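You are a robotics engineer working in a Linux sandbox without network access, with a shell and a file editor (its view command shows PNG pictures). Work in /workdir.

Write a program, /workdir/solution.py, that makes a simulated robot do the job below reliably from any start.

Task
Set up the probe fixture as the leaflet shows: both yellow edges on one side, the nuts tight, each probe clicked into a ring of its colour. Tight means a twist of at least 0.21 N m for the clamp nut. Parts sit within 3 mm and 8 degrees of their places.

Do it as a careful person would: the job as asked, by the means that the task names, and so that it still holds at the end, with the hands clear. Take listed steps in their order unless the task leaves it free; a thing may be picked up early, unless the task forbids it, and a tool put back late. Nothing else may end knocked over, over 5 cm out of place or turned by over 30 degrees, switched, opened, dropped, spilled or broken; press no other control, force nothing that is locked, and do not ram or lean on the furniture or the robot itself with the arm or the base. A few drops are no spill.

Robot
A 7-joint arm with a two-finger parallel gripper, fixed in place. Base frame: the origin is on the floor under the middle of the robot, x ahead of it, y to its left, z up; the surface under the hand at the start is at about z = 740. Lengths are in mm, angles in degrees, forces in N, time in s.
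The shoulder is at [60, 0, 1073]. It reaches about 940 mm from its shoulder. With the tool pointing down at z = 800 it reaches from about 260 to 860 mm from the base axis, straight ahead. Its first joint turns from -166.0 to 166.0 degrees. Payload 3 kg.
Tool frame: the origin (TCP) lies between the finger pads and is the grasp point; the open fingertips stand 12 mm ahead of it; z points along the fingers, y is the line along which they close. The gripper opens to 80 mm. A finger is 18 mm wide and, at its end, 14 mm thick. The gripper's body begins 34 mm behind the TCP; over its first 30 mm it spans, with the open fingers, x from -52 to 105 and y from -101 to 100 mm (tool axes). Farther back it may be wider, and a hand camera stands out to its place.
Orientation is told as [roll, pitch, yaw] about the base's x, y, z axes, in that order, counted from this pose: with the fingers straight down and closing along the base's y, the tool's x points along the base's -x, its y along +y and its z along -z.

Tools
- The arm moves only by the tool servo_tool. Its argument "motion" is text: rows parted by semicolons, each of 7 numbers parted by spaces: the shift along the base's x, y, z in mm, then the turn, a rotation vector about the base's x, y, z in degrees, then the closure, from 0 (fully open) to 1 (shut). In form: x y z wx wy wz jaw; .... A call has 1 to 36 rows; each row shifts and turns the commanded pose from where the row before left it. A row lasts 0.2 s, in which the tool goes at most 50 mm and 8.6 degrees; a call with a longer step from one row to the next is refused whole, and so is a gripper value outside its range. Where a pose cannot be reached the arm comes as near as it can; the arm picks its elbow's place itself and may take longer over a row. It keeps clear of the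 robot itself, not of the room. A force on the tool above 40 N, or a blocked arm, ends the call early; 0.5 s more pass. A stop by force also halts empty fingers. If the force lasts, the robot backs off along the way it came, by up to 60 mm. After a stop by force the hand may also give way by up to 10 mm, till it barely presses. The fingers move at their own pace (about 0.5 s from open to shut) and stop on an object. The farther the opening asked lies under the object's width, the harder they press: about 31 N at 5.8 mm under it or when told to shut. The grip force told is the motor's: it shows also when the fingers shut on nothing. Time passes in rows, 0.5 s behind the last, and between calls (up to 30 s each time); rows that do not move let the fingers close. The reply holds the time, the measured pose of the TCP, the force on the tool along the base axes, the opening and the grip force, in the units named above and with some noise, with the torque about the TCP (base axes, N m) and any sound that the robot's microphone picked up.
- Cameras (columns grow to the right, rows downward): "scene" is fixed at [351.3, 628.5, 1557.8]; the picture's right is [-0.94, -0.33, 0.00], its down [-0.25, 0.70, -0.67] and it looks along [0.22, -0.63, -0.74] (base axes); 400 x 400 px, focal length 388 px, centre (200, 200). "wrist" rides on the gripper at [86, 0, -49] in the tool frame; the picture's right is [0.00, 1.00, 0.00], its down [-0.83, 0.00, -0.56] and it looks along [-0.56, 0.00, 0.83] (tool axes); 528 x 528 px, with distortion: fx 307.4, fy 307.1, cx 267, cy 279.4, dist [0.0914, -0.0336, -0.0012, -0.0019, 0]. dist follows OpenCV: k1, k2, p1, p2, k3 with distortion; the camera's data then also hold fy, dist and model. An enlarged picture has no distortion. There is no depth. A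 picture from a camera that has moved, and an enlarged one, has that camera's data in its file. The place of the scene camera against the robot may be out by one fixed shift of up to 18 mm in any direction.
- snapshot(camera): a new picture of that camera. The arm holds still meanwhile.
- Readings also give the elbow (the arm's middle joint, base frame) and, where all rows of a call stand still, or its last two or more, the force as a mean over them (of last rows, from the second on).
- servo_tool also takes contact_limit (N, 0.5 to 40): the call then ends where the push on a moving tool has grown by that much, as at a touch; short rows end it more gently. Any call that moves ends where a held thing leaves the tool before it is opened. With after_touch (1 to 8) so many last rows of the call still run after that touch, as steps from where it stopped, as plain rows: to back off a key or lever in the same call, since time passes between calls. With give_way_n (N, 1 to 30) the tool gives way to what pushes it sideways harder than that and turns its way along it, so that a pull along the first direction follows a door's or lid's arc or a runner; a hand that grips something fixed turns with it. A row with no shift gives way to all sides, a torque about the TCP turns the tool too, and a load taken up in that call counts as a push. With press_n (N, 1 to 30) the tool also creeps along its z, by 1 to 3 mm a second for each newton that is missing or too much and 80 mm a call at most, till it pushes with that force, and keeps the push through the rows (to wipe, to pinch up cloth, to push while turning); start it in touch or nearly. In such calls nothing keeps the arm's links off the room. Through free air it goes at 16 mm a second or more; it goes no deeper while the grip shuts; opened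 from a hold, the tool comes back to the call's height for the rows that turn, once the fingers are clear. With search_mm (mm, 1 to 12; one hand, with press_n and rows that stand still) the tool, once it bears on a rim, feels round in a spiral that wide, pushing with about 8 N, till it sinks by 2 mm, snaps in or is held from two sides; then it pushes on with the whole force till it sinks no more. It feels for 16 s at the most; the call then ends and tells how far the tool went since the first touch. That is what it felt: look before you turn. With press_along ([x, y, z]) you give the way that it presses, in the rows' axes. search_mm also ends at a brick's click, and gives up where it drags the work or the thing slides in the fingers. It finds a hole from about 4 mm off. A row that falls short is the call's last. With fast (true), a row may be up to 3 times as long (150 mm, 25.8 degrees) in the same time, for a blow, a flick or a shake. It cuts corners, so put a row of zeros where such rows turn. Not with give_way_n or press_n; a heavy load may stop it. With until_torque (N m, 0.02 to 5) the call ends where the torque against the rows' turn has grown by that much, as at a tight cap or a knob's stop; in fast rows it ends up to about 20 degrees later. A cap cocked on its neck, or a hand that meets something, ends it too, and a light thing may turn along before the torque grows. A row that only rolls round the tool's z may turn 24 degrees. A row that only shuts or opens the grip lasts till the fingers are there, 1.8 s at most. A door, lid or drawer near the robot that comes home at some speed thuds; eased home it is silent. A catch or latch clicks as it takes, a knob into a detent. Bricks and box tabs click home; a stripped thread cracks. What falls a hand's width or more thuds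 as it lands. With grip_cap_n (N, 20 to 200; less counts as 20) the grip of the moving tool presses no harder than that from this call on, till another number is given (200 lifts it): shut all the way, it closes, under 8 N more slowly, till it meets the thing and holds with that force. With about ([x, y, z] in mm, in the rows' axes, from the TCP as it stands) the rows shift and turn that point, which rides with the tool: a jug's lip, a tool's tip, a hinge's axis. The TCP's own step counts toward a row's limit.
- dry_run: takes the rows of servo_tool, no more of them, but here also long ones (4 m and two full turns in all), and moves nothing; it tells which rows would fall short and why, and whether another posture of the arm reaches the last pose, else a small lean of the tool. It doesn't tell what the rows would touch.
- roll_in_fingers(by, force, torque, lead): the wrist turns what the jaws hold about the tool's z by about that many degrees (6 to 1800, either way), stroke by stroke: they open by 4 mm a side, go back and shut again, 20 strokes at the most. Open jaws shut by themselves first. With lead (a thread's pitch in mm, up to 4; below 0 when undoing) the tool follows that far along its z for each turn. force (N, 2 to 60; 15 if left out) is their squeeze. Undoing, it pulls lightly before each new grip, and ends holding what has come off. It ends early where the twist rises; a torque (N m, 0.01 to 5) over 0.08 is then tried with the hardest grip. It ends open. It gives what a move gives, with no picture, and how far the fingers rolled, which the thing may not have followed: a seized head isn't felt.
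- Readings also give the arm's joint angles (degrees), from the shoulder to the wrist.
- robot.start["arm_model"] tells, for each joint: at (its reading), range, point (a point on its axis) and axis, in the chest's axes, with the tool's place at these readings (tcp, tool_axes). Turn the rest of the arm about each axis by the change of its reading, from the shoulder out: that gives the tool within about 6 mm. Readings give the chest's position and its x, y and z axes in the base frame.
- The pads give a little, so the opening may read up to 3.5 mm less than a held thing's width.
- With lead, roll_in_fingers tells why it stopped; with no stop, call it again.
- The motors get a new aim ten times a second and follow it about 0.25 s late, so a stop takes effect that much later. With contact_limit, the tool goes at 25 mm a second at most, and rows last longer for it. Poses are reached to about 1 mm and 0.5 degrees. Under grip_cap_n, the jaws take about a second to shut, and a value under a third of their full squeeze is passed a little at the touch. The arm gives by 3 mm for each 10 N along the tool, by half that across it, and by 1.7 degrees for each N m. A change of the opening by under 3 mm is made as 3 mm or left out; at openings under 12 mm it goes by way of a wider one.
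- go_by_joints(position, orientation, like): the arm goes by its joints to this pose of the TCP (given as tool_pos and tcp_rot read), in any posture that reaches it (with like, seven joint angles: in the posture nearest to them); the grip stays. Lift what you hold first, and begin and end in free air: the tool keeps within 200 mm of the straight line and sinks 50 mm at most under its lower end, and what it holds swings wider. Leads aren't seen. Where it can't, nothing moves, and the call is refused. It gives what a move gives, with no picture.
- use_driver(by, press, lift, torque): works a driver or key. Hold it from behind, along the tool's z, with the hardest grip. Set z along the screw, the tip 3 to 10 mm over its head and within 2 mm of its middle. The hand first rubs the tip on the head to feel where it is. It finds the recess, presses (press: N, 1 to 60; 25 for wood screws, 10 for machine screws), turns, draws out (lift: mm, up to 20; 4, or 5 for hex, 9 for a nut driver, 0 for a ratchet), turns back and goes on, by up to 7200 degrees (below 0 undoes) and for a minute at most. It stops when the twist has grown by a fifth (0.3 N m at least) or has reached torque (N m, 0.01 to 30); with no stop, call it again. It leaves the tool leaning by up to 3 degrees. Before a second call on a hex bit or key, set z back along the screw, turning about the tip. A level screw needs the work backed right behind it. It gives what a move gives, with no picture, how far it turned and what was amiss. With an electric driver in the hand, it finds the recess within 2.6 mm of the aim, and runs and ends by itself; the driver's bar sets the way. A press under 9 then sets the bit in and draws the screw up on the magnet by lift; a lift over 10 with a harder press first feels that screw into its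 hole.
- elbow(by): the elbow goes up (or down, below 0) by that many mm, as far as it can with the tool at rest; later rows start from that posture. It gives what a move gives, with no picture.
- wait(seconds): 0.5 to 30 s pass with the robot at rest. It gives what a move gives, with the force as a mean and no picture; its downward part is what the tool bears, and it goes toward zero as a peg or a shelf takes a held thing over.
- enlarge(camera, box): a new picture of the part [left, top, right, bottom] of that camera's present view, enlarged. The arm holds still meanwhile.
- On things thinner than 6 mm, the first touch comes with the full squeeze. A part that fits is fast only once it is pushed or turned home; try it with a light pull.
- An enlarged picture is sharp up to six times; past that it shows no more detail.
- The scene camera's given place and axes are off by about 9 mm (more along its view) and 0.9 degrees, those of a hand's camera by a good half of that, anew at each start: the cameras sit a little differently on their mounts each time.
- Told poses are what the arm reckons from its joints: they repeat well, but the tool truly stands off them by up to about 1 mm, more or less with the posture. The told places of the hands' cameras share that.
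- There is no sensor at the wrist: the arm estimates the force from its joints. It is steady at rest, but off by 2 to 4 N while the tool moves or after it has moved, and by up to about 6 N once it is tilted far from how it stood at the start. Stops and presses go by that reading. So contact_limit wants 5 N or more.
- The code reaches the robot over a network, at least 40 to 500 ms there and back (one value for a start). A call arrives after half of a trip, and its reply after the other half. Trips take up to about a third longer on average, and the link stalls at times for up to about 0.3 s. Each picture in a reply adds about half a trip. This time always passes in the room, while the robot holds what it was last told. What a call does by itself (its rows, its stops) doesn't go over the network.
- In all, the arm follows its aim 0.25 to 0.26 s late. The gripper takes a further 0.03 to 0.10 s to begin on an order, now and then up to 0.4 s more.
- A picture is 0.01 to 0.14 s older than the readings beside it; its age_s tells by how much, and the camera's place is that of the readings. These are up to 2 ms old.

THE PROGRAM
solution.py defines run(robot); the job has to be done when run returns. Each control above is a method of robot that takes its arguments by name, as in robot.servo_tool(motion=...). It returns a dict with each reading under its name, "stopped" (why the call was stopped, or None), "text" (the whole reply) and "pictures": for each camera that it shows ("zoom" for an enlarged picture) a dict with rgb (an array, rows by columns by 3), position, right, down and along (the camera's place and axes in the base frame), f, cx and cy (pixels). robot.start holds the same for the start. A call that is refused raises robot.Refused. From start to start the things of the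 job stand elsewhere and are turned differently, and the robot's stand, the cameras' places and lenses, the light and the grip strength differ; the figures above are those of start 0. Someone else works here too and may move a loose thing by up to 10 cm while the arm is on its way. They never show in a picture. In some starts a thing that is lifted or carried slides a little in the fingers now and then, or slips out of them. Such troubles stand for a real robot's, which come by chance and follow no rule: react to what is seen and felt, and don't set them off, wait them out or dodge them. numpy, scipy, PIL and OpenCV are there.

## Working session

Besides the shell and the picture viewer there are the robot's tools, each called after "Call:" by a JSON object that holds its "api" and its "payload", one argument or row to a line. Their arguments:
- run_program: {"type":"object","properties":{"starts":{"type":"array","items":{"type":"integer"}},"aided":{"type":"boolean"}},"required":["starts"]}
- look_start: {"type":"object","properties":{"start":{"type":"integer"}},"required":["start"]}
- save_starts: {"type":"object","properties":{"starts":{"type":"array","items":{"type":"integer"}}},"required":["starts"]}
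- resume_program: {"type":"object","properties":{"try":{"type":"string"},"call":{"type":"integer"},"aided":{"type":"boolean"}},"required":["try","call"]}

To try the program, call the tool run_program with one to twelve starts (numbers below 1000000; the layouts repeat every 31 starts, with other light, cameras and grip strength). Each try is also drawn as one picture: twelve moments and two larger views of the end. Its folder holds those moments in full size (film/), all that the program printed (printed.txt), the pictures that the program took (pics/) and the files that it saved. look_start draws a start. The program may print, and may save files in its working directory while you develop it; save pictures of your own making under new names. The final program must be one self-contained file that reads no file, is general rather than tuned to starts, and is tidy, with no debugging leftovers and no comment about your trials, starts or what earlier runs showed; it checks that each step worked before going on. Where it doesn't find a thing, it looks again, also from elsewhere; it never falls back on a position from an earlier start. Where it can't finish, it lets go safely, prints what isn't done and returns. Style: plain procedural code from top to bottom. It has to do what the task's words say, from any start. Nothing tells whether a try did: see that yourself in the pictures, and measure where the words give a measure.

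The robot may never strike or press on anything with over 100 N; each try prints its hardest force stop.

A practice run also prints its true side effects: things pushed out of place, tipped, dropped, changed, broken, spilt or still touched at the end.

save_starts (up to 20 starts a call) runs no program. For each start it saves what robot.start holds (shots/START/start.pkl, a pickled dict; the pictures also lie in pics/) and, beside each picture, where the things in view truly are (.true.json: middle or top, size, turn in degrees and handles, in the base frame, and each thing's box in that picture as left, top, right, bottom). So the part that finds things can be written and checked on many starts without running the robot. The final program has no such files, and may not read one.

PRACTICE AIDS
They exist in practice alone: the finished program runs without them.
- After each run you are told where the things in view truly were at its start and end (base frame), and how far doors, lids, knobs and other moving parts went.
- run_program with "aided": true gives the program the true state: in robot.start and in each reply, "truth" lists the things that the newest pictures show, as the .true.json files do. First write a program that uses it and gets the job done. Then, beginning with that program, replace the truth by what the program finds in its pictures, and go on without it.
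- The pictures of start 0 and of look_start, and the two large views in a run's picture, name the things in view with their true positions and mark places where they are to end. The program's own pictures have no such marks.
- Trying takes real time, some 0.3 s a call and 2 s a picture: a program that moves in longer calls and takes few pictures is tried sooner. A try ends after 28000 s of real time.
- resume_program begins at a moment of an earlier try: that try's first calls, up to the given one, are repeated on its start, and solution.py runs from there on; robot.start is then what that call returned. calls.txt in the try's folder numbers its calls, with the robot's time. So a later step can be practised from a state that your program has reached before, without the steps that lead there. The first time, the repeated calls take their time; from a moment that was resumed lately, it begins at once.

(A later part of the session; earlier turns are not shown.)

```bash
cd /workdir; cat src/65_plan.py src/70_job.py; cat dev/build.py dev/log.py dev/main1.py dev/main2.py
```

```text
# ---------------------------------------------------------------- choosing grasps

Grip = namedtuple("Grip", "axis width patch aims cost")
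Plan = namedtuple("Plan", "cost hand source width spare goal")
PAD_MIDDLE, PLAY, STEEPEST = 3.25, 2.0, 49.0


def grip(axis, width, spans, aims, cost=0.0):
    """A way to hold a thing: the line of closing, the width, where the pads may bear, where to aim them."""
    patch = np.array(list(product(*(np.linspace(a, b, int((b - a) / 1.5) + 1) for a, b in spans))))
    return Grip(axis, width, patch, list(product(*aims)), cost)


GRIPS = {
    "jaw": [grip(Y, 73.6, [(-9, 23), (0, 0), (1, 19)], [(3, 10, 16), [0], (11, 15)], 0.3),
            grip(X, 20, [(0, 0), (-28, 28), (1, 19)], [[0], (0, -8, 8, -15, 15), (11, 15)]),
            grip(Z, 20, [(-9, 9), (-36, 36), (10, 10)], [[0], (0, -15, 15, -28, 28), [10]])],
    "unit": [grip(Y, 55.5, [(-42, 42), (0, 0), (35, 57)], [(0, -12, 12), [0], (45, 49)]),
             grip(Y, 55.5, [(-42, 42), (0, 0), (1, 34)], [(0, -30, 30), [0], (10, 22)], 1.0),
             grip(Z, 58, [(-42, 42), (-26, 26), (29, 29)], [(0, -30, 30), (-16, 16), [29]], 1.0)],
    "tube": [grip(Y, 18, [(0, 0), (0, 0), (0, 70)], [[0], [0], (6, 12, 20, 35, 50, 58, 64)])],
    "plate": [grip(Y, 56, [(-99, 99), (0, 0), (1, 9)], [range(-90, 91, 15), [0], [7]])]
    + [grip(turn(X * roll) @ Y, 56.8, [(-99, 99), (0, 0), (5, 5)], [range(-90, 91, 15), [0], [7]], abs(roll) / 6)
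       for roll in (10, -10, 16, -16)],
    "nut": [grip(Y, 28, [(0, 0), (0, 0), (6, 17)], [[0], [0], (12, 14)])],
    "probe": [grip(Y, 12, [(0, 0), (0, 0), (19, 44)], [[0], [0], (14, 17, 21, 26, 32, 36, 39, 42, 46, 49)]),
              grip(Y, 4, [(0, 0), (0, 0), (3, 19)], [[0], [0], (3, 7)], 1.5)],
}
TOLERABLE_LEVER = {"jaw": 40, "unit": 12, "tube": 90, "plate": 30, "nut": 40, "probe": 40}


def alike(kind, pose, step=15):
    """A pose, or for a round thing its turns about its own axis that the fingers can meet."""
    if kind not in ROUND:
        return [pose]
    upright = abs(pose[2, 2]) > 0.9
    pose = axis_frame(pose[:3, 3], pose[:3, 2])
    return [pose @ flat_frame(0, 0, 0, yaw) for yaw in range(0, 360, step if upright else 180)]


def lean_cost(pose):
    lean = angle(pose[:3, 2], -Z)
    return 0.7 * (lean / 45) ** 2 + lean / 150 if lean < STEEPEST else np.inf


def grasps(kind, pose):
    """All grasps of a thing that keep the fingertips off its support, each with a cost, cheapest first."""
    found = []
    for source, way_to_hold, tilt in product(alike(kind, pose), GRIPS[kind], np.arange(0, 360, 7.5)):
        for y in [way_to_hold.axis] + [-way_to_hold.axis] * (kind not in ROUND):
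            z = turn(y * tilt) @ axis_frame(np.zeros(3), y)[:3, 0]
            axes = source[:3, :3] @ np.column_stack([np.cross(y, z), y, z])
            if abs(axes[2, 1]) > 0.45 or axes[2, 2] > -np.cos(np.radians(STEEPEST)):
                continue
            tips = corners(finger_solids(way_to_hold.width, PLAY)[::3]) @ axes.T
            patch = carry(source, way_to_hold.patch)
            for aim in way_to_hold.aims:
                place = carry(source, aim) - PAD_MIDDLE * axes[:, 2]
                place[2] += max(1.0 - headroom(place + tips), 0)
                on_pad = (patch - place) @ axes
                touched = patch[(np.abs(on_pad[:, 0]) <= 9) & (np.abs(on_pad[:, 2] - PAD_MIDDLE) <= 8.75)]
                extent = np.linalg.norm(np.ptp(touched, axis=0)) if len(touched) else 0
                if extent > 2.9:
                    lever = np.linalg.norm(touched.mean(0) - carry(source, MIDDLES[kind]))
                    cost = way_to_hold.cost + 6 / extent + lever / TOLERABLE_LEVER[kind]
                    found.append((cost + lean_cost(frame(place, axes)), frame(place, axes), source, way_to_hold.width))
    return sorted(found, key=lambda grasp: grasp[0])


def hand_cost(pose, width, scene):
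    """How hard a pose is on the arm and how close it comes to things, and the room beside the fingers."""
    strain = posture(pose)[0]
    if np.isinf(strain):
        return np.inf, 0
    solids = finger_solids(width, PLAY)
    fingers = gap(solids, pose, scene, 9)
    if fingers < 0.6 or headroom(carry(pose, corners(solids))) < 0.3:
        return np.inf, 0
    body = min(gap(HAND_BODY, pose, scene, 14), headroom(carry(pose, corners(HAND_BODY[:-1]))))
    if body < 3:
        return np.inf, 0
    return strain + max(4 - fingers, 0) ** 2 / 8 + max(14 - body, 0) ** 2 / 100, fingers


def best_move(thing, pose, goals, upright=False):
    """The cheapest grasp by which a thing gets from a pose to one of some goals, each with its cost."""
    scene, own, ends = surroundings(thing), (skin(thing.kind), []), {}
    best = Plan(np.inf, *[None] * 5)
    for cost, at, source, width in grasps(thing.kind, pose):
        if cost >= best.cost:
            break
        on_thing = inverse(source) @ at
        key = (np.round(on_thing, 1) + 0.0).tobytes()
        if key not in ends:
            ends[key] = (np.inf, None)
            centred = on_thing[2, 2] < -0.9995 and np.hypot(*on_thing[:2, 3]) < 0.7
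            if centred >= upright and gap(HAND_BODY + finger_solids(width + 2 * PLAY), on_thing, own, 2) > 1.5:
                choices = [(extra + lean_cost(goal @ on_thing), goal) for extra, goal in goals]
                for extra, goal in sorted(choices, key=lambda choice: choice[0]):
                    if extra >= min(ends[key][0], best.cost - cost):
                        break
                    total = extra + hand_cost(goal @ on_thing, width, scene)[0]
                    ends[key] = min(ends[key], (total, goal), key=lambda end: end[0])
        extra, goal = ends[key]
        if cost + extra < best.cost:
            here, spare = hand_cost(at, width, scene)
            if cost + extra + here < best.cost:
                best = Plan(cost + extra + here, at, source, width, spare, goal)
    return best


def free_spot(thing):
    """A bare place on the table, near the robot, where a thing can be put down and taken anew."""
    points = surroundings(thing)[0]
    size = np.linalg.norm((skin(thing.kind) - MIDDLES[thing.kind])[:, :2], axis=1).max()
    spots = carry(S.base.pose, list(product(range(-160, 161, 40), (-135, -165, -195), [0])))
    free = [min(np.linalg.norm((points - spot)[:, :2], axis=1).min(), max(size + 30, 80))
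            - abs(distance_out(spot) - 450) / 8 - np.linalg.norm(spot - S.base.pose[:3, 3]) / 20 for spot in spots]
    return spots[np.argmax(free)]


def laid_down(kind, spot, up, yaw, tip=0):
    """The pose of a thing on the table at a spot, maybe still tipped a little."""
    pose = frame(axes=turn(Z * yaw) @ turn(Y * tip)) @ resting(kind, up, 0)
    return shifted(pose, spot - carry(pose, MIDDLES[kind]) * [1, 1, 0] - Z * carry(pose, skin(kind))[:, 2].min())


def by_way_of_table(thing, goals, upright):
    """The cheapest way to put a thing down so that it can be taken for its goals, or at least turned over."""
    kind, spot, stops = thing.kind, free_spot(thing), []
    up = X if kind == "probe" else Z
    tips = (0, 15, -15) if kind == "nut" else [0]
    for yaw in [0] if kind in ("tube", "nut") else range(0, 360, 30):
        rest = laid_down(kind, spot, up, yaw)
        onward = best_move(thing, rest, goals, upright).cost
        if kind == "nut":
            stops += [(onward + abs(tip) / 30, laid_down(kind, spot, up, yaw, tip))
                      for tip in tips for yaw in range(0, 360, 15)]
        else:
            stops += [(onward, pose) for pose in either_way(kind, rest)]
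    plan = best_move(thing, thing.pose, stops)
    if np.isinf(plan.cost) and thing.pose[2, 2] < -0.5:
        plan = best_move(thing, thing.pose, [(5, laid_down(kind, spot, up, yaw, tip)) for up in (X, -X, Y, -Y)
                                             for tip in tips for yaw in range(0, 360, 30)])
    return plan


def either_way(kind, pose):
    """All poses in which a thing looks and serves the same."""
    poses = alike(kind, pose)
    if kind in ("tube", "jaw"):
        over = frame(Z * 2 * MIDDLES[kind][2], turn(X * 180))
        poses += [each @ over for each in poses]
    return poses


# ---------------------------------------------------------------- picking and placing

# How far above its seat a thing first meets what guides it there.
ENTRY = {"jaw": DOWEL_TOP - DECK, "unit": 20, "tube": POST_TOP - DECK, "plate": POST_TOP - PLATE_FOOT,
         "nut": POST_TOP - PLATE_TOP, "probe": PIN_LENGTH}
THREAD, PITCH, TWIST = 7.0, 1.25, 0.35


def close_view(points):
    return take(np.vstack([points + 8, points - 8]))


def settle(goal):
    for _ in range(3):
        miss = goal[:3, 3] - hand()[:3, 3]
        if np.hypot(*miss[:2]) < 0.4 and is_at(goal, 1.5, 0.5):
            break
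        move(shifted(goal, -0.1 * unit(miss)), step=3, swing=1)


def lower(goal, limit=8, step=5.0):
    """Goes to a pose below, stopping at a touch; tells how far above it the hand has stopped."""
    move(goal, step=step, contact_limit=limit)
    return hand()[2, 3] - goal[2, 3]


def rise(by):
    move(shifted(hand(), Z * by), step=15)


def holds():
    return S.held is not None and -4.5 < S.reading["gripper_width"] - S.held_width < 2.5


def pick(thing, plan):
    S.opening = min(plan.width + 2 * PLAY + np.clip(plan.spare - 1, 0, 8), FULL_OPENING)
    travel(shifted(plan.hand, Z * 40))
    view = close_view(carry(plan.source, skin(thing.kind)))
    pose, score = fit(thing.kind, plan.source, [view], [3, 3, 0.2, 0.3, 0.3, 4], [2.5, 1.5, 1, 0.7],
                      models_but(thing), roam=6)
    if score < 0.55:
        raise Trouble(f"the {thing.kind} is no longer where it was")
    goal = pose @ inverse(plan.source) @ plan.hand
    if thing.kind in ROUND and abs(pose[2, 2]) > 0.9:
        goal = shifted(plan.hand, carry(pose, MIDDLES[thing.kind]) - carry(plan.source, MIDDLES[thing.kind]))
    goal[2, 3] += max(1.0 - headroom(carry(goal, corners(finger_solids(S.opening)))), 0)
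    thing.pose = pose
    settle(shifted(goal, Z * 40))
    if lower(goal) > 2.0:
        rise(40)
        raise Trouble(f"the fingers met something beside the {thing.kind}")
    miss = carry(inverse(hand()), goal[:3, 3]) * [1, 0, 1]
    S.held, S.held_width, S.grip = thing, plan.width, shifted(inverse(plan.hand) @ plan.source, miss)
    set_fingers(0)
    if holds():
        rise(30)
    if not holds():
        raise Trouble(f"the fingers did not keep the {thing.kind}")


def measure_grip(view):
    """Measures how the thing sits between the fingers; tells if that has worked."""
    kind, at = S.held.kind, hand_in(view)
    ways = np.kron(np.eye(2), at[:3, :3]) @ np.diag([2, 0.15, 2, 0.6, 4, 0.3])
    best = (None, 0.0)
    for swing, roam in [(0, 0)] + [(swing, 10) for swing in (0, 8, -8, 18, -18, 30, -30)]:
        guess = at @ frame(axes=turn(Y * swing)) @ S.grip
        best = max(best, fit(kind, guess, [view], ways, [2, 1.2, 0.8, 0.5], roam=roam), key=lambda item: item[1])
        if best[1] > 0.7:
            break
    if best[1] > 0.5:
        S.grip = inverse(at) @ best[0]
    return best[1] > 0.5 and holds()


def let_go():
    thing, S.held = S.held, None
    if thing:
        thing.pose = hand() @ S.grip
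        width = max(S.reading["gripper_width"], S.held_width)
        spare = gap(finger_solids(width, PLAY), hand(), surroundings(thing), 9)
        set_fingers(width + 2 * PLAY + np.clip(spare - 1, 0, 6))
    rise(35)


def put_down(goal):
    travel(shifted(goal, Z * 20) @ inverse(S.grip))
    measure_grip(close_view(carry(hand() @ S.grip, skin(S.held.kind))))
    at = goal @ inverse(S.grip)
    at[2, 3] += max(0.5 - headroom(carry(at, corners(finger_solids(S.held_width)))), 0)
    lower(at, step=3)
    let_go()


def fetch(kind, colour, goals):
    """Gets a thing into the hand in a grasp that suits one of the goals, and gives that goal."""
    thing, upright = locate(kind, colour), kind == "nut"
    for turns in range(4):
        plan = best_move(thing, thing.pose, goals, upright)
        detour = by_way_of_table(thing, goals, upright) if plan.cost > (6 if turns else 3.2) else plan
        if np.isinf(min(plan.cost, detour.cost)):
            raise Trouble(f"the hand cannot get at the {kind}")
        if plan.cost <= detour.cost:
            pick(thing, plan)
            return plan.goal
        pick(thing, detour)
        put_down(detour.goal)
        thing.pose = laid_down(kind, middle_of(thing) * [1, 1, 0] + Z * S.table, Z, 0) if upright else thing.pose
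        if not examine(thing):
            break
    raise Trouble(f"the {kind} does not lie as it was put down")


def line_up(goal, guide, entry):
    """Brings the held thing just over what guides it to its goal; gives the hand's pose for the goal."""
    thing = S.held
    travel(shifted(goal, Z * (entry + 14)) @ inverse(S.grip))
    view = close_view(np.vstack([carry(hand() @ S.grip, skin(thing.kind)), around(goal[:3, 3] + Z * entry, 25)]))
    if not measure_grip(view):
        raise Trouble(f"the {thing.kind} has slipped")
    thing.pose = hand() @ S.grip
    seen, score = fit(guide.kind, guide.pose, [view], [0.5, 0.5, 0.2, 0, 0, 0.2], [1.5, 1, 0.7], models_but(guide))
    at = (seen @ inverse(guide.pose) @ goal if score > 0.45 else goal) @ inverse(S.grip)
    move(shifted(at, Z * (entry + 3)), step=5, swing=2)
    settle(shifted(at, Z * (entry + 3)))
    return at


def insert(goal, guide, entry):
    """Lowers the held thing to its goal, feeling its way where it catches."""
    for _ in range(3):
        at = line_up(goal, guide, entry)
        if lower(shifted(at, Z * max(entry - 6, 0)), step=1.5) < 1.5:
            lower(shifted(at, -Z * 2), step=3.5)
        for _ in range(3):
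            left = hand()[2, 3] - at[2, 3]
            if left < 2.0 and holds():
                return
            stay(2, press_n=8, search_mm=3, press_along=[0, 0, -1])
            if hand()[2, 3] - at[2, 3] > left - 1:
                break
        if not holds():
            break
        move(shifted(hand(), Z * (at[2, 3] + entry + 10 - hand()[2, 3])), step=8)
    raise Trouble(f"the {S.held.kind} does not go in")


def seated(thing, seat):
    """Looks whether a thing sits where it belongs."""
    place = carry(seat, MIDDLES[thing.kind])
    size = np.linalg.norm(skin(thing.kind) - MIDDLES[thing.kind], axis=1).max()
    thing.pose = seat
    view = look(place, size + 15, 170 + size, 32, subject=thing)
    thing.pose, score = fit(thing.kind, seat, [view], [0.6, 0.6, 3, 2, 2, 1], [3, 2, 1.2, 0.8], models_but(thing))
    off = middle_of(thing) - place
    return score > 0.5 and np.linalg.norm(off) < 2.3 and angle(thing.pose[:3, 2], seat[:3, 2]) < 4


def mount(kind, seat, guide):
    goal = fetch(kind, None, [(0, pose) for pose in either_way(kind, seat)])
    thing = S.held
    insert(goal, guide, ENTRY[kind])
    let_go()
    if not seated(thing, goal):
        raise Trouble(f"the {kind} does not sit in its place")
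    thing.loose = False
    return thing


def run_down(nut, seat):
    """Turns the nut between the fingers down its post till the twist rises; tells if it has."""
    for _ in range(6):
        reply = keep(S.robot.roll_in_fingers(by=900, force=15, torque=TWIST, lead=PITCH))
        S.opening = reply["gripper_width"]
        height = max((hand() @ S.grip)[2, 3], seat[2, 3])
        centred = frame((*seat[:2, 3], height + S.grip[2, 3]), attitude(yaw_and_lean(hand(), 0)[0]))
        move(centred, step=3, swing=1)
        if reply["stopped"]:
            return "twist" in reply["stopped"]
    return False


def screw_on(seat):
    goal = fetch("nut", None, [(0, pose) for pose in either_way("nut", seat)])
    nut = S.held
    insert(shifted(goal, Z * THREAD), S.base, ENTRY["nut"] - THREAD)
    tight = run_down(nut, seat)
    let_go()
    if not (seated(nut, goal) and tight):
        raise Trouble("the nut is not tight on the plate")
    nut.loose = False


def recover():
    if holds():
        rise(30)
        spot = free_spot(S.held)
        pose = hand() @ S.grip
        pose = shifted(pose, spot - carry(pose, MIDDLES[S.held.kind]) * [1, 1, 0])
        put_down(shifted(pose, Z * (S.table - carry(pose, skin(S.held.kind))[:, 2].min())))
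    else:
        let_go()


def attempt(step, *arguments):
    for left in range(3, -1, -1):
        try:
            return step(*arguments)
        except Trouble:
            recover()
            if not left:
                raise


def begin(robot):
    start = robot.start
    S.robot, S.reading, S.reading_offset, S.opening = robot, start, np.zeros(6), FULL_OPENING
    S.lens, S.mount_error = start["pictures"]["wrist"], np.eye(4)
    S.shoulder = np.add(start["arm_model"]["point"][1], start["chest position"])
    S.table, S.signatures, S.things, S.held = 740.0, {}, [], None
    S.base, overview = find_base()
    find_leaflet([overview] + calibrate(S.base, overview))
    take_stock()
import sys,glob
mods=sorted(glob.glob('/workdir/src/*.py'))
s=''.join(open(m).read() for m in mods)
for extra in sys.argv[1:]: s+='\n\n'+open(extra).read()
open('/workdir/solution.py','w').write(s)
compile(s,'solution.py','exec')
print(len(s.splitlines()),'lines')
import pickle,time,sys,traceback
from PIL import Image
np.set_printoptions(suppress=True,precision=2,linewidth=200)
LOG=open('log.txt','w') if __name__!='offline' else sys.stdout
DV=SimpleNamespace(n=0,views=[],truth={},t0=time.time())
def L(*a):
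    print(f'[{DV.n}]',*a,file=LOG); LOG.flush()
def loc(T):
    b=getattr(S,'base',None)
    Q=inverse(b.pose)@T if b else T
    return f'{Q[:3,3].round(1)} z{Q[:3,2].round(3)} yaw{bearing(Q[:3,0]):.1f}'
class Spy:
    def __init__(s,r): s.r=r; s.start=r.start; s.Refused=r.Refused
    def __getattr__(s,name):
        f=getattr(s.r,name)
        def call(**k):
            r=f(**k); DV.n+=1
            o={a:b for a,b in k.items() if a!='motion'}
            if name=='enlarge': DV.raw=r['pictures']['zoom']['rgb']
            elif name=='dry_run':
                if 'short' in r['text']: L('   dry',r['text'][:300])
            elif o or r.get('stopped') or 'sound' in r['text'] or 'hear' in r['text']:
                std=('t:','tool_pos','tcp_rot','contact_force','ft_torque','gripper_width','finger_force','joint angles','elbow','chest','joints allow')
                extra=' | '.join(l for l in r['text'].split('\n') if l and not l.startswith(std))
                L('  ',name,o,'z',r['tool_pos'][2],'F',r['contact_force'],'w',r['gripper_width'],extra[:400])
            return r
        return call
def wrap(name,after):
    f=globals()[name]
    def g(*a,**k):
        try: r=f(*a,**k)
        except Trouble as e:
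            if not getattr(e,'told',0): L('TROUBLE in',name,e,'hand',loc(hand()),S.reading['joint angles']); e.told=1
            raise
        after(r,*a,**k); return r
    globals()[name]=g
def _take(v,*a,**k):
    v.raw=DV.raw; v.n=DV.n; DV.views.append(v)
wrap('take',_take)
def overlay(v,items,name):
    im=cv2.resize(v.raw,None,fx=1.5,fy=1.5,interpolation=cv2.INTER_CUBIC); eye=camera(v)[:3,3]
    for kind,pose in items:
        p,_=visible_edges(MODELS[kind],carry(inverse(pose),eye),.6 if kind in MIDDLES else 2)
        for q in np.round((project(v,carry(pose,p))+.5)*1.5-.5).astype(int):
            if 0<=q[0]<792 and 0<=q[1]<792: im[q[1],q[0]]=(0,255,0)
    Image.fromarray(im).save(f'o{v.n:03d}_{name}.jpg',quality=90)
def allthings(): return [(t.kind,t.pose) for t in S.things if t.kind!='leaflet']
def _fit(r,kind,pose,views,*a,**k):
    who=sys._getframe(2).f_code.co_name
    if who in('judged','calibrate','find_base','find_board','<listcomp>'): return
    if who=='line_up': L(' guide',kind,(r[0][:3,3]-pose[:3,3]).round(2),round(r[1],2)); overlay(views[0],[(kind,r[0]),(S.held.kind,S.held.pose)],'insert'); return
    m=MIDDLES.get(kind,(0,0,0)); d=carry(r[0],m)-carry(pose,m); w=turn_between(pose,r[0])
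    if who=='measure_grip': R=hand()[:3,:3]; d=d@R; w=w@R
    L(' fit',who,kind,round(r[1],2),'d',d.round(2),'w',w.round(1)); overlay(views[0],[(kind,r[0])],who)
wrap('fit',_fit)
wrap('calibrate',lambda r,b,o:L('calibrate',b.pose[:3,3].round(1),round(bearing(b.pose[:3,0]),2),S.mount_error[:3,3].round(1)))
wrap('find_leaflet',lambda r,v:L('leaflet',loc(S.things[-1].pose)))
def _survey(r,*a,**k):
    L('survey',carry(inverse(S.base.pose),a[0]).round(),' '.join(f'{t.colour or t.kind}:{t.merit:.2f}' for t in S.things)); overlay(DV.views[-1],allthings(),'survey')
wrap('survey',_survey)
def _ex(r,t):
    L('examine',t.kind,t.colour,r,round(t.merit,2),loc(t.pose))
    for v in DV.views[-2:]: overlay(v,allthings()+[(t.kind,t.pose)],'examine')
wrap('examine',_ex)
_pick=pick
def pick(thing,plan):
    L('pick',thing.kind,'cost',round(plan.cost,2),'w',plan.width,'spare',round(plan.spare,1),'hand',loc(plan.hand),'-> ',loc(plan.goal@inverse(plan.source)@plan.hand))
    return _pick(thing,plan)
wrap('pick',lambda r,*a:L(' picked w',S.reading['gripper_width'],'F',S.reading['contact_force'],S.reading['finger_force']))
wrap('settle',lambda r,g:L(' settle',(hand()[:3,3]-g[:3,3]).round(2),turn_between(g,hand()).round(2)))
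wrap('insert',lambda r,g,*a:L(' inserted, left',round((hand()@S.grip)[2,3]-g[2,3],2)))
wrap('seated',lambda r,t,s:L(' seated',r,loc(t.pose),'cpu',round(time.process_time()),'real',round(time.time()-DV.t0)))
for n in ('travel','fetch','mount','locate','line_up','put_down','look'): wrap(n,lambda *a,**k:None)
def dump(name='state.pkl'):
    pickle.dump({k:v for k,v in vars(S).items() if k not in('robot','signatures')},open(name,'wb'))
def dump_views():
    pickle.dump(dict(views=[{**vars(v),'image':v.raw,'raw':None} for v in DV.views],D=S.mount_error),open('views.pkl','wb'))

_attempt=attempt
def attempt(step,*a):
    r=_attempt(step,*a); dump(f's{DV.n:04d}.pkl'); L('== done',step.__name__,a[0] if a else ''); return r
def resume(robot,path):
    import os
    vars(S).update(pickle.load(open(path,'rb'))); S.robot=Spy(robot); S.signatures={}; S.reading=robot.start; S.opening=globals().get('OPENING',S.opening)
    DV.n=int(os.path.basename(path)[1:5])
def run(robot):
    try:
        begin(Spy(robot)); dump('s0.pkl')
        B=S.base.pose
        for s in SIDES: attempt(mount,'jaw',B@flat_frame(s*DOWEL_X,0,DECK,90+90*s),S.base)
        attempt(mount,'unit',B@frame(Z*DECK),S.base)
        for s in SIDES: attempt(mount,'tube',B@frame((s*POST_X,0,DECK)),S.base)
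        S.plate=attempt(mount,'plate',B@frame(Z*PLATE_FOOT),S.base)
        L('DONE'); dump()
    except Exception: L(traceback.format_exc())
    dump_views()
def run(robot):
  try:
    resume(robot,'/workdir/runs/019_start6/s0313.pkl'); B=S.base.pose
    def rep(t): L(t,loc(hand()@S.grip),S.reading['contact_force'],S.reading['ft_torque'],S.reading['gripper_width'],S.reading['finger_force'])
    keep(S.robot.wait(seconds=0.5)); rep('start')
    for i in range(16):
        r=keep(S.robot.servo_tool(motion='0 0 -1 0 0 0 1')); rep('push')
        if r['contact_force'][2]>25: break
    overlay(close_view(carry(hand()@S.grip,skin('probe'))),[('probe',hand()@S.grip)],'probe')
    L(r['text'])
    let_go()
  except Exception: L(traceback.format_exc())
```

View /workdir/start0/pics/000_scene.png

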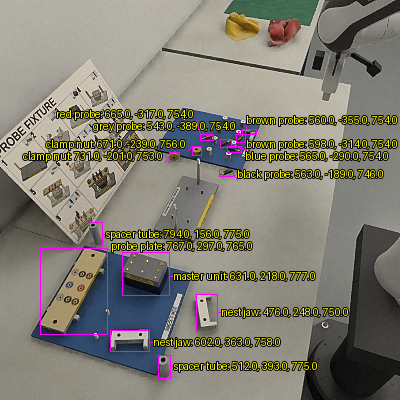

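```bash
cd /workdir; ls runs; ls runs/020_start6 runs/019_start6; cat runs/019_start6/log.txt | cut -c1-220 | tail -50; cat runs/020_start6/log.txt | cut -c1-200; nproc; cat dev/sim.py dev/lib.py
```

```text
003_start0
004_start0
005_start0
006_start0
007_start0
008_start1
008_start4
009_start1
009_start11
009_start12
009_start13
009_start20
009_start21
009_start25
009_start26
009_start28
009_start4
009_start6
009_start9
010_start0
010_start1
010_start6
011_start6
012_start6
013_start6
014_start4
014_start6
015_start6
016_start6
017_start6
018_start6
019_start6
020_start6
runs/019_start6:
calls.txt
film
film.png
log.txt
o239_seated.jpg
o242_examine.jpg
o245_examine.jpg
o248_pick.jpg
o254_insert.jpg
o254_measure_grip.jpg
o271_seated.jpg
o274_examine.jpg
o277_examine.jpg
o280_pick.jpg
o289_measure_grip.jpg
o295_examine.jpg
o298_examine.jpg
o301_pick.jpg
o311_insert.jpg
o311_measure_grip.jpg
o314_probe.jpg
pics
printed.txt
s0271.pkl
s0312.pkl
s0313.pkl
solution.py
views.pkl

runs/020_start6:
calls.txt
film
film.png
log.txt
o331_probe.jpg
pics
printed.txt
solution.py
[234]    wait {'seconds': 0.5} z 851.5 F [0.2, -0.9, 0.8] w 39.8 mean force: [0.21, -0.9, 0.84]
[239]  fit seated nut 0.99 d [-0.23  0.26 -1.17] w [-0.2 -0.1 -0. ]
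[239]  seated True [-86.2  -0.2  92.8] z[-0. -0.  1.] yaw-0.0 cpu 0 real 4
[245] examine nut None True 0.91 [168.9 179.3   0.2] z[-0.  0.  1.] yaw91.9
[245] pick nut cost 2.57 w 28 spare 1.0 hand [168.9 179.3  21. ] z[ 0. -0. -1.] yaw-90.2 ->  [ 86.   -0.  114.8] z[-0.  0. -1.] yaw-60.2
[248]  fit pick nut 0.93 d [-0.59 -0.14  0.  ] w [ 0.  0. -0.]
[248]  settle [ 0.33 -0.1  -0.26] [ 0.07  0.06 -0.21]
[249]    servo_tool {'contact_limit': 8} z 761.1 F [0.6, -1.3, 0.8] w 32.0 
[251]  picked w 27.2 F [-0.5, -1.5, -1.0] 26.6
[254]  fit measure_grip nut 0.96 d [-0.24 -0.03  0.56] w [ 0.  -0.4  0. ]
[254]  guide base [-0.19  0.11 -0.02] 0.64
[258]  settle [-0.33 -0.    0.21] [ 0.   -0.21 -0.  ]
[259]    servo_tool {'contact_limit': 8} z 865.1 F [-0.2, -0.4, 0.0] w 27.2 
[260]    servo_tool {'contact_limit': 8} z 862.5 F [-0.6, -0.8, 2.4] w 27.2 stopped in row 2: the force on the tool changed by as much as was asked; the commanded pose now lies on the row's line, as far along as the tool
[260]  inserted, left 0.19
[261]    roll_in_fingers {'by': 900, 'force': 15, 'torque': 0.35, 'lead': 1.25} z 859.3 F [-1.6, -0.6, 0.5] w 42.2 mean force: [-1.65, -0.44, 0.55] | fingers rolled: 900.0 | strokes: 6
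[263]    roll_in_fingers {'by': 900, 'force': 15, 'torque': 0.35, 'lead': 1.25} z 856.5 F [-1.8, -0.9, 0.3] w 42.5 mean force: [-1.75, -0.88, 0.24] | fingers rolled: 900.0 | strokes: 6
[265]    roll_in_fingers {'by': 900, 'force': 15, 'torque': 0.35, 'lead': 1.25} z 855.0 F [0.9, -0.2, -0.6] w 40.1 mean force: [0.81, -0.3, -0.66] | fingers rolled: 421.0 | strokes: 5 | stopped: the twist at the wrist ro
[271]  fit seated nut 0.93 d [-0.57  0.28 -0.92] w [-0.3 -0.3  0. ]
[271]  seated True [85.8 -0.5 93.1] z[-0.01 -0.01  1.  ] yaw119.8 cpu 2 real 172
[271] == done screw_on [[   0.      1.      0.    622.16]
 [  -1.      0.      0.   -161.28]
 [   0.      0.      1.    834.44]
 [   0.      0.      0.      1.  ]]
[277] examine probe grey True 0.87 [336.5  -1.4  13.9] z[ 0.6  -0.8   0.01] yaw131.3
[277] pick probe cost 6.14 w 4 spare 5.3 hand [340.9  -7.3  22. ] z[-0.07  0.1  -0.99] yaw-53.0 ->  [  29.3 -116.3   13.9] z[-0.07  0.11 -0.99] yaw-60.2
[280]  fit pick probe 0.87 d [-0.99 -0.07 -0.03] w [-0.  0. -0.]
[283]  settle [-0.3  -0.15 -0.74] [-0.11 -0.14 -0.29]
[284]    servo_tool {'contact_limit': 8} z 763.3 F [0.9, 0.2, 0.4] w 12.2 
[286]  picked w 2.7 F [1.2, -1.4, -0.3] 25.8
[289]  fit measure_grip probe 0.84 d [-0.3  -0.03  0.54] w [0.  1.4 0. ]
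[290]    servo_tool {'contact_limit': 8} z 755.2 F [0.8, -1.4, 2.2] w 3.1 
[298] examine probe grey True 0.84 [  22.8 -111.4    6.7] z[ 0.49 -0.87 -0.01] yaw-125.5
[298] pick probe cost 3.53 w 12 spare 9 hand [  41.7 -144.8   15.8] z[-0.35  0.62 -0.7 ] yaw119.5 ->  [-30.7  27.3 114. ] z[-0.19 -0.68 -0.71] yaw74.9
[301]  fit pick probe 0.86 d [-0.49 -0.33  0.01] w [-0.   0.   0.2]
[304]  settle [0.02 0.28 0.21] [-0.09 -0.04 -0.42]
[305]    servo_tool {'contact_limit': 8} z 755.9 F [0.1, -1.3, 1.0] w 24.1 
[307]  picked w 10.5 F [2.1, -2.9, -0.6] 25.8
[311]  fit measure_grip probe 0.9 d [ 0.73 -0.02  0.19] w [ 0.  -0.4 -0. ]
[311]  guide plate [ 0.18 -0.   -0.17] 0.49
[312]  settle [-0.14 -0.36  0.41] [ 0.06 -0.33  0.13]
[312] lined [-30.5  26.6 136.1] z[-0.18 -0.67 -0.72] yaw75.1 [1.0, -0.7, 1.4] [-0.13, -0.16, -0.2] 10.5 26.3
[312] at [-30.8  26.8 113.7] z[-0.18 -0.68 -0.71] yaw74.9 goal [-33.2  18.1  75.7] z[ 0. -0.  1.] yaw-105.2
[313]    servo_tool {'contact_limit': 6} z 863.3 F [-0.6, 0.5, -0.4] w 10.5 stopped in row 16: the force on the tool changed by as much as was asked; the commanded pose now lies on the row's line, as far along as the too
[313] left 9.10795519485282
[313] lowered [-30.9  26.1 122.8] z[-0.18 -0.67 -0.72] yaw75.0 [-0.6, 0.5, -0.4] [-0.31, -0.51, -0.18] 10.5 26.1
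[314]    wait {'seconds': 0.5} z 863.7 F [-1.0, 0.5, -0.3] w 10.5 mean force: [-0.91, 0.48, -0.37]
[314] start [-33.2  17.8  85. ] z[ 0.   -0.01  1.  ] yaw-105.1 [-1.0, 0.5, -0.3] [-0.3, -0.49, -0.18] 10.5 25.9
[315] push [-33.2  17.8  85. ] z[ 0.   -0.01  1.  ] yaw-105.1 [-0.9, 0.4, 1.2] [-0.29, -0.49, -0.18] 10.5 26.1
[316] push [-33.3  17.8  84.6] z[ 0. -0.  1.] yaw-105.1 [-1.2, 0.4, 3.7] [-0.29, -0.46, -0.18] 10.5 25.9
[317] push [-33.4  17.8  83.7] z[ 0. -0.  1.] yaw-105.1 [-1.0, 0.4, 3.8] [-0.25, -0.47, -0.16] 10.5 25.8
[318] push [-33.3  17.9  82.7] z[ 0. -0.  1.] yaw-105.1 [-1.3, 0.2, 4.0] [-0.24, -0.44, -0.19] 10.5 25.9
[319] push [-33.3  17.9  81.5] z[ 0. -0.  1.] yaw-105.1 [-0.8, 0.2, 3.7] [-0.21, -0.35, -0.19] 10.5 26.0
[320] push [-33.3  17.9  80.7] z[ 0. -0.  1.] yaw-105.1 [-0.9, -0.1, 3.9] [-0.22, -0.42, -0.23] 10.5 25.8
[321] push [-33.1  17.9  79.7] z[ 0. -0.  1.] yaw-105.1 [-1.6, -0.1, 6.5] [-0.16, -0.42, -0.22] 10.5 26.0
[322] push [-33.1  17.9  79.4] z[ 0. -0.  1.] yaw-105.1 [-1.8, -0.1, 7.3] [-0.16, -0.41, -0.22] 10.5 25.9
[323] push [-33.   18.   79.2] z[ 0. -0.  1.] yaw-105.0 [-2.2, -0.4, 9.2] [-0.17, -0.4, -0.23] 10.5 26.1
[324] push [-33.  18.  79.] z[ 0. -0.  1.] yaw-105.0 [-2.5, -0.4, 9.9] [-0.15, -0.37, -0.23] 10.5 25.9
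[325] push [-33.2  18.2  78.2] z[ 0. -0.  1.] yaw-105.0 [-2.8, -0.5, 11.5] [-0.11, -0.29, -0.21] 10.5 26.1
[326] push [-33.2  18.2  78. ] z[ 0. -0.  1.] yaw-105.0 [-2.9, -0.5, 12.2] [-0.12, -0.29, -0.2] 10.5 26.1
[327] push [-33.1  18.1  77.6] z[ 0. -0.  1.] yaw-105.1 [-2.8, -0.3, 14.1] [-0.23, -0.25, -0.12] 10.5 26.4
[328]    servo_tool {} z 852.5 F [-2.1, -0.2, 9.2] w 10.9 heard: snap
[328] push [-33.   18.5  73.9] z[ 0. -0.  1.] yaw-105.1 [-2.1, -0.2, 9.2] [-0.18, -0.33, -0.22] 10.9 26.0
[329] push [-32.9  18.6  73.8] z[ 0.   -0.01  1.  ] yaw-105.1 [-0.9, -0.8, 10.4] [-0.19, -0.36, -0.22] 10.9 26.0
[330] push [-32.9  18.6  73.8] z[ 0.   -0.01  1.  ] yaw-105.1 [-1.4, -0.8, 13.0] [-0.2, -0.32, -0.23] 10.9 27.1
[331] t: 764.1
tool_pos: [648.2, -44.0, 852.5]
tcp_rot: [-0.1, -44.4, 165.1]
contact_force: [-1.4, -0.8, 13.0]
ft_torque: [-0.2, -0.32, -0.23]
gripper_width: 10.9
finger_force: 27.1
joint angles: [-26.1, 57.2, 30.1, 69.6, -13.6, 102.4, -160.9]
elbow: [351.1, -97.0, 1184.0]
joints allow a turn about the tool's z of: [310.0, -60.0]
chest position: [-0.3, -0.1, 1072.9]
chest axes: [[1.0, 0.0, 0.0002], [0.0, 1.0, 0.0], [-0.0002, 0.0, 1.0]]
2
# offline layout from truth
exec(open('/workdir/dev/lib.py').read())
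def truth(s):
    T={}
    for f in ('scene','wrist'):
        for t in json.load(open(f'/workdir/shots/{s}/pics/000_{f}.true.json'))['things']: T[(t['name'],tuple(t['centre']))]=t
    return list(T.values())
import pickle,json,time,glob,sys,os
from scipy.optimize import least_squares
src=''.join(open(m).read() for m in sorted(glob.glob('/workdir/src/*.py')))
exec(src)
from PIL import Image
np.set_printoptions(suppress=True,precision=2,linewidth=160)
def init():
    S.shoulder=np.array([60,0,1073.]); S.table=740.; S.signatures={}; S.mount_error=np.eye(4); S.reading_offset=np.zeros(6)
init()
def load(path):
    d=pickle.load(open(path,'rb'))
    V=[]
    for v in d['views']:
        v=SimpleNamespace(**v); v.raw=v.image; v.image=cv2.GaussianBlur(v.raw.astype(np.float32),(0,0),0.9); V.append(v)
    d['views']=V
    return d
def draw(view,items,scale=2,step=2.0,img=None):
    im=cv2.resize(view.raw,None,fx=scale,fy=scale,interpolation=cv2.INTER_CUBIC) if img is None else img
    eye=camera(view)[:3,3]
    for it in items:
        kind,pose=it[:2]; col=it[2] if len(it)>2 else (255,0,255)
        p,_=visible_edges(MODELS[kind],carry(inverse(pose),eye),step)
        for q in (project(view,carry(pose,p))+0.5)*scale-0.5:
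            if 0<=q[0]<im.shape[1] and 0<=q[1]<im.shape[0]: im[int(round(q[1])):int(round(q[1]))+1,int(round(q[0])):int(round(q[0]))+1]=col
    return im
def montage(ims,cols,out,size=None):
    if size: ims=[cv2.resize(i,(size,size),interpolation=cv2.INTER_AREA) for i in ims]
    while len(ims)%cols: ims.append(np.zeros_like(ims[0]))
    Image.fromarray(np.vstack([np.hstack(ims[i:i+cols]) for i in range(0,len(ims),cols)])).save(out)
def restore(path):
    init(); vars(S).update(pickle.load(open(path,'rb')))
def loc(T): Q=inverse(S.base.pose)@T; return f'{Q[:3,3].round(1)} z{Q[:3,2].round(2)} yaw{bearing(Q[:3,0]):.0f}'
def show(p): return (round(p.cost,2),p.hand is not None and (p.width,round(p.spare,1),loc(p.hand),loc(p.goal@inverse(p.source)@p.hand)))
def why(pose,width,scene):
    so=finger_solids(width,PLAY)
    return np.array([*posture(pose)[:2],gap(so,pose,scene,9),headroom(carry(pose,corners(so))),gap(HAND_BODY,pose,scene,14),headroom(carry(pose,corners(HAND_BODY[:-1])))]).round(1)
```

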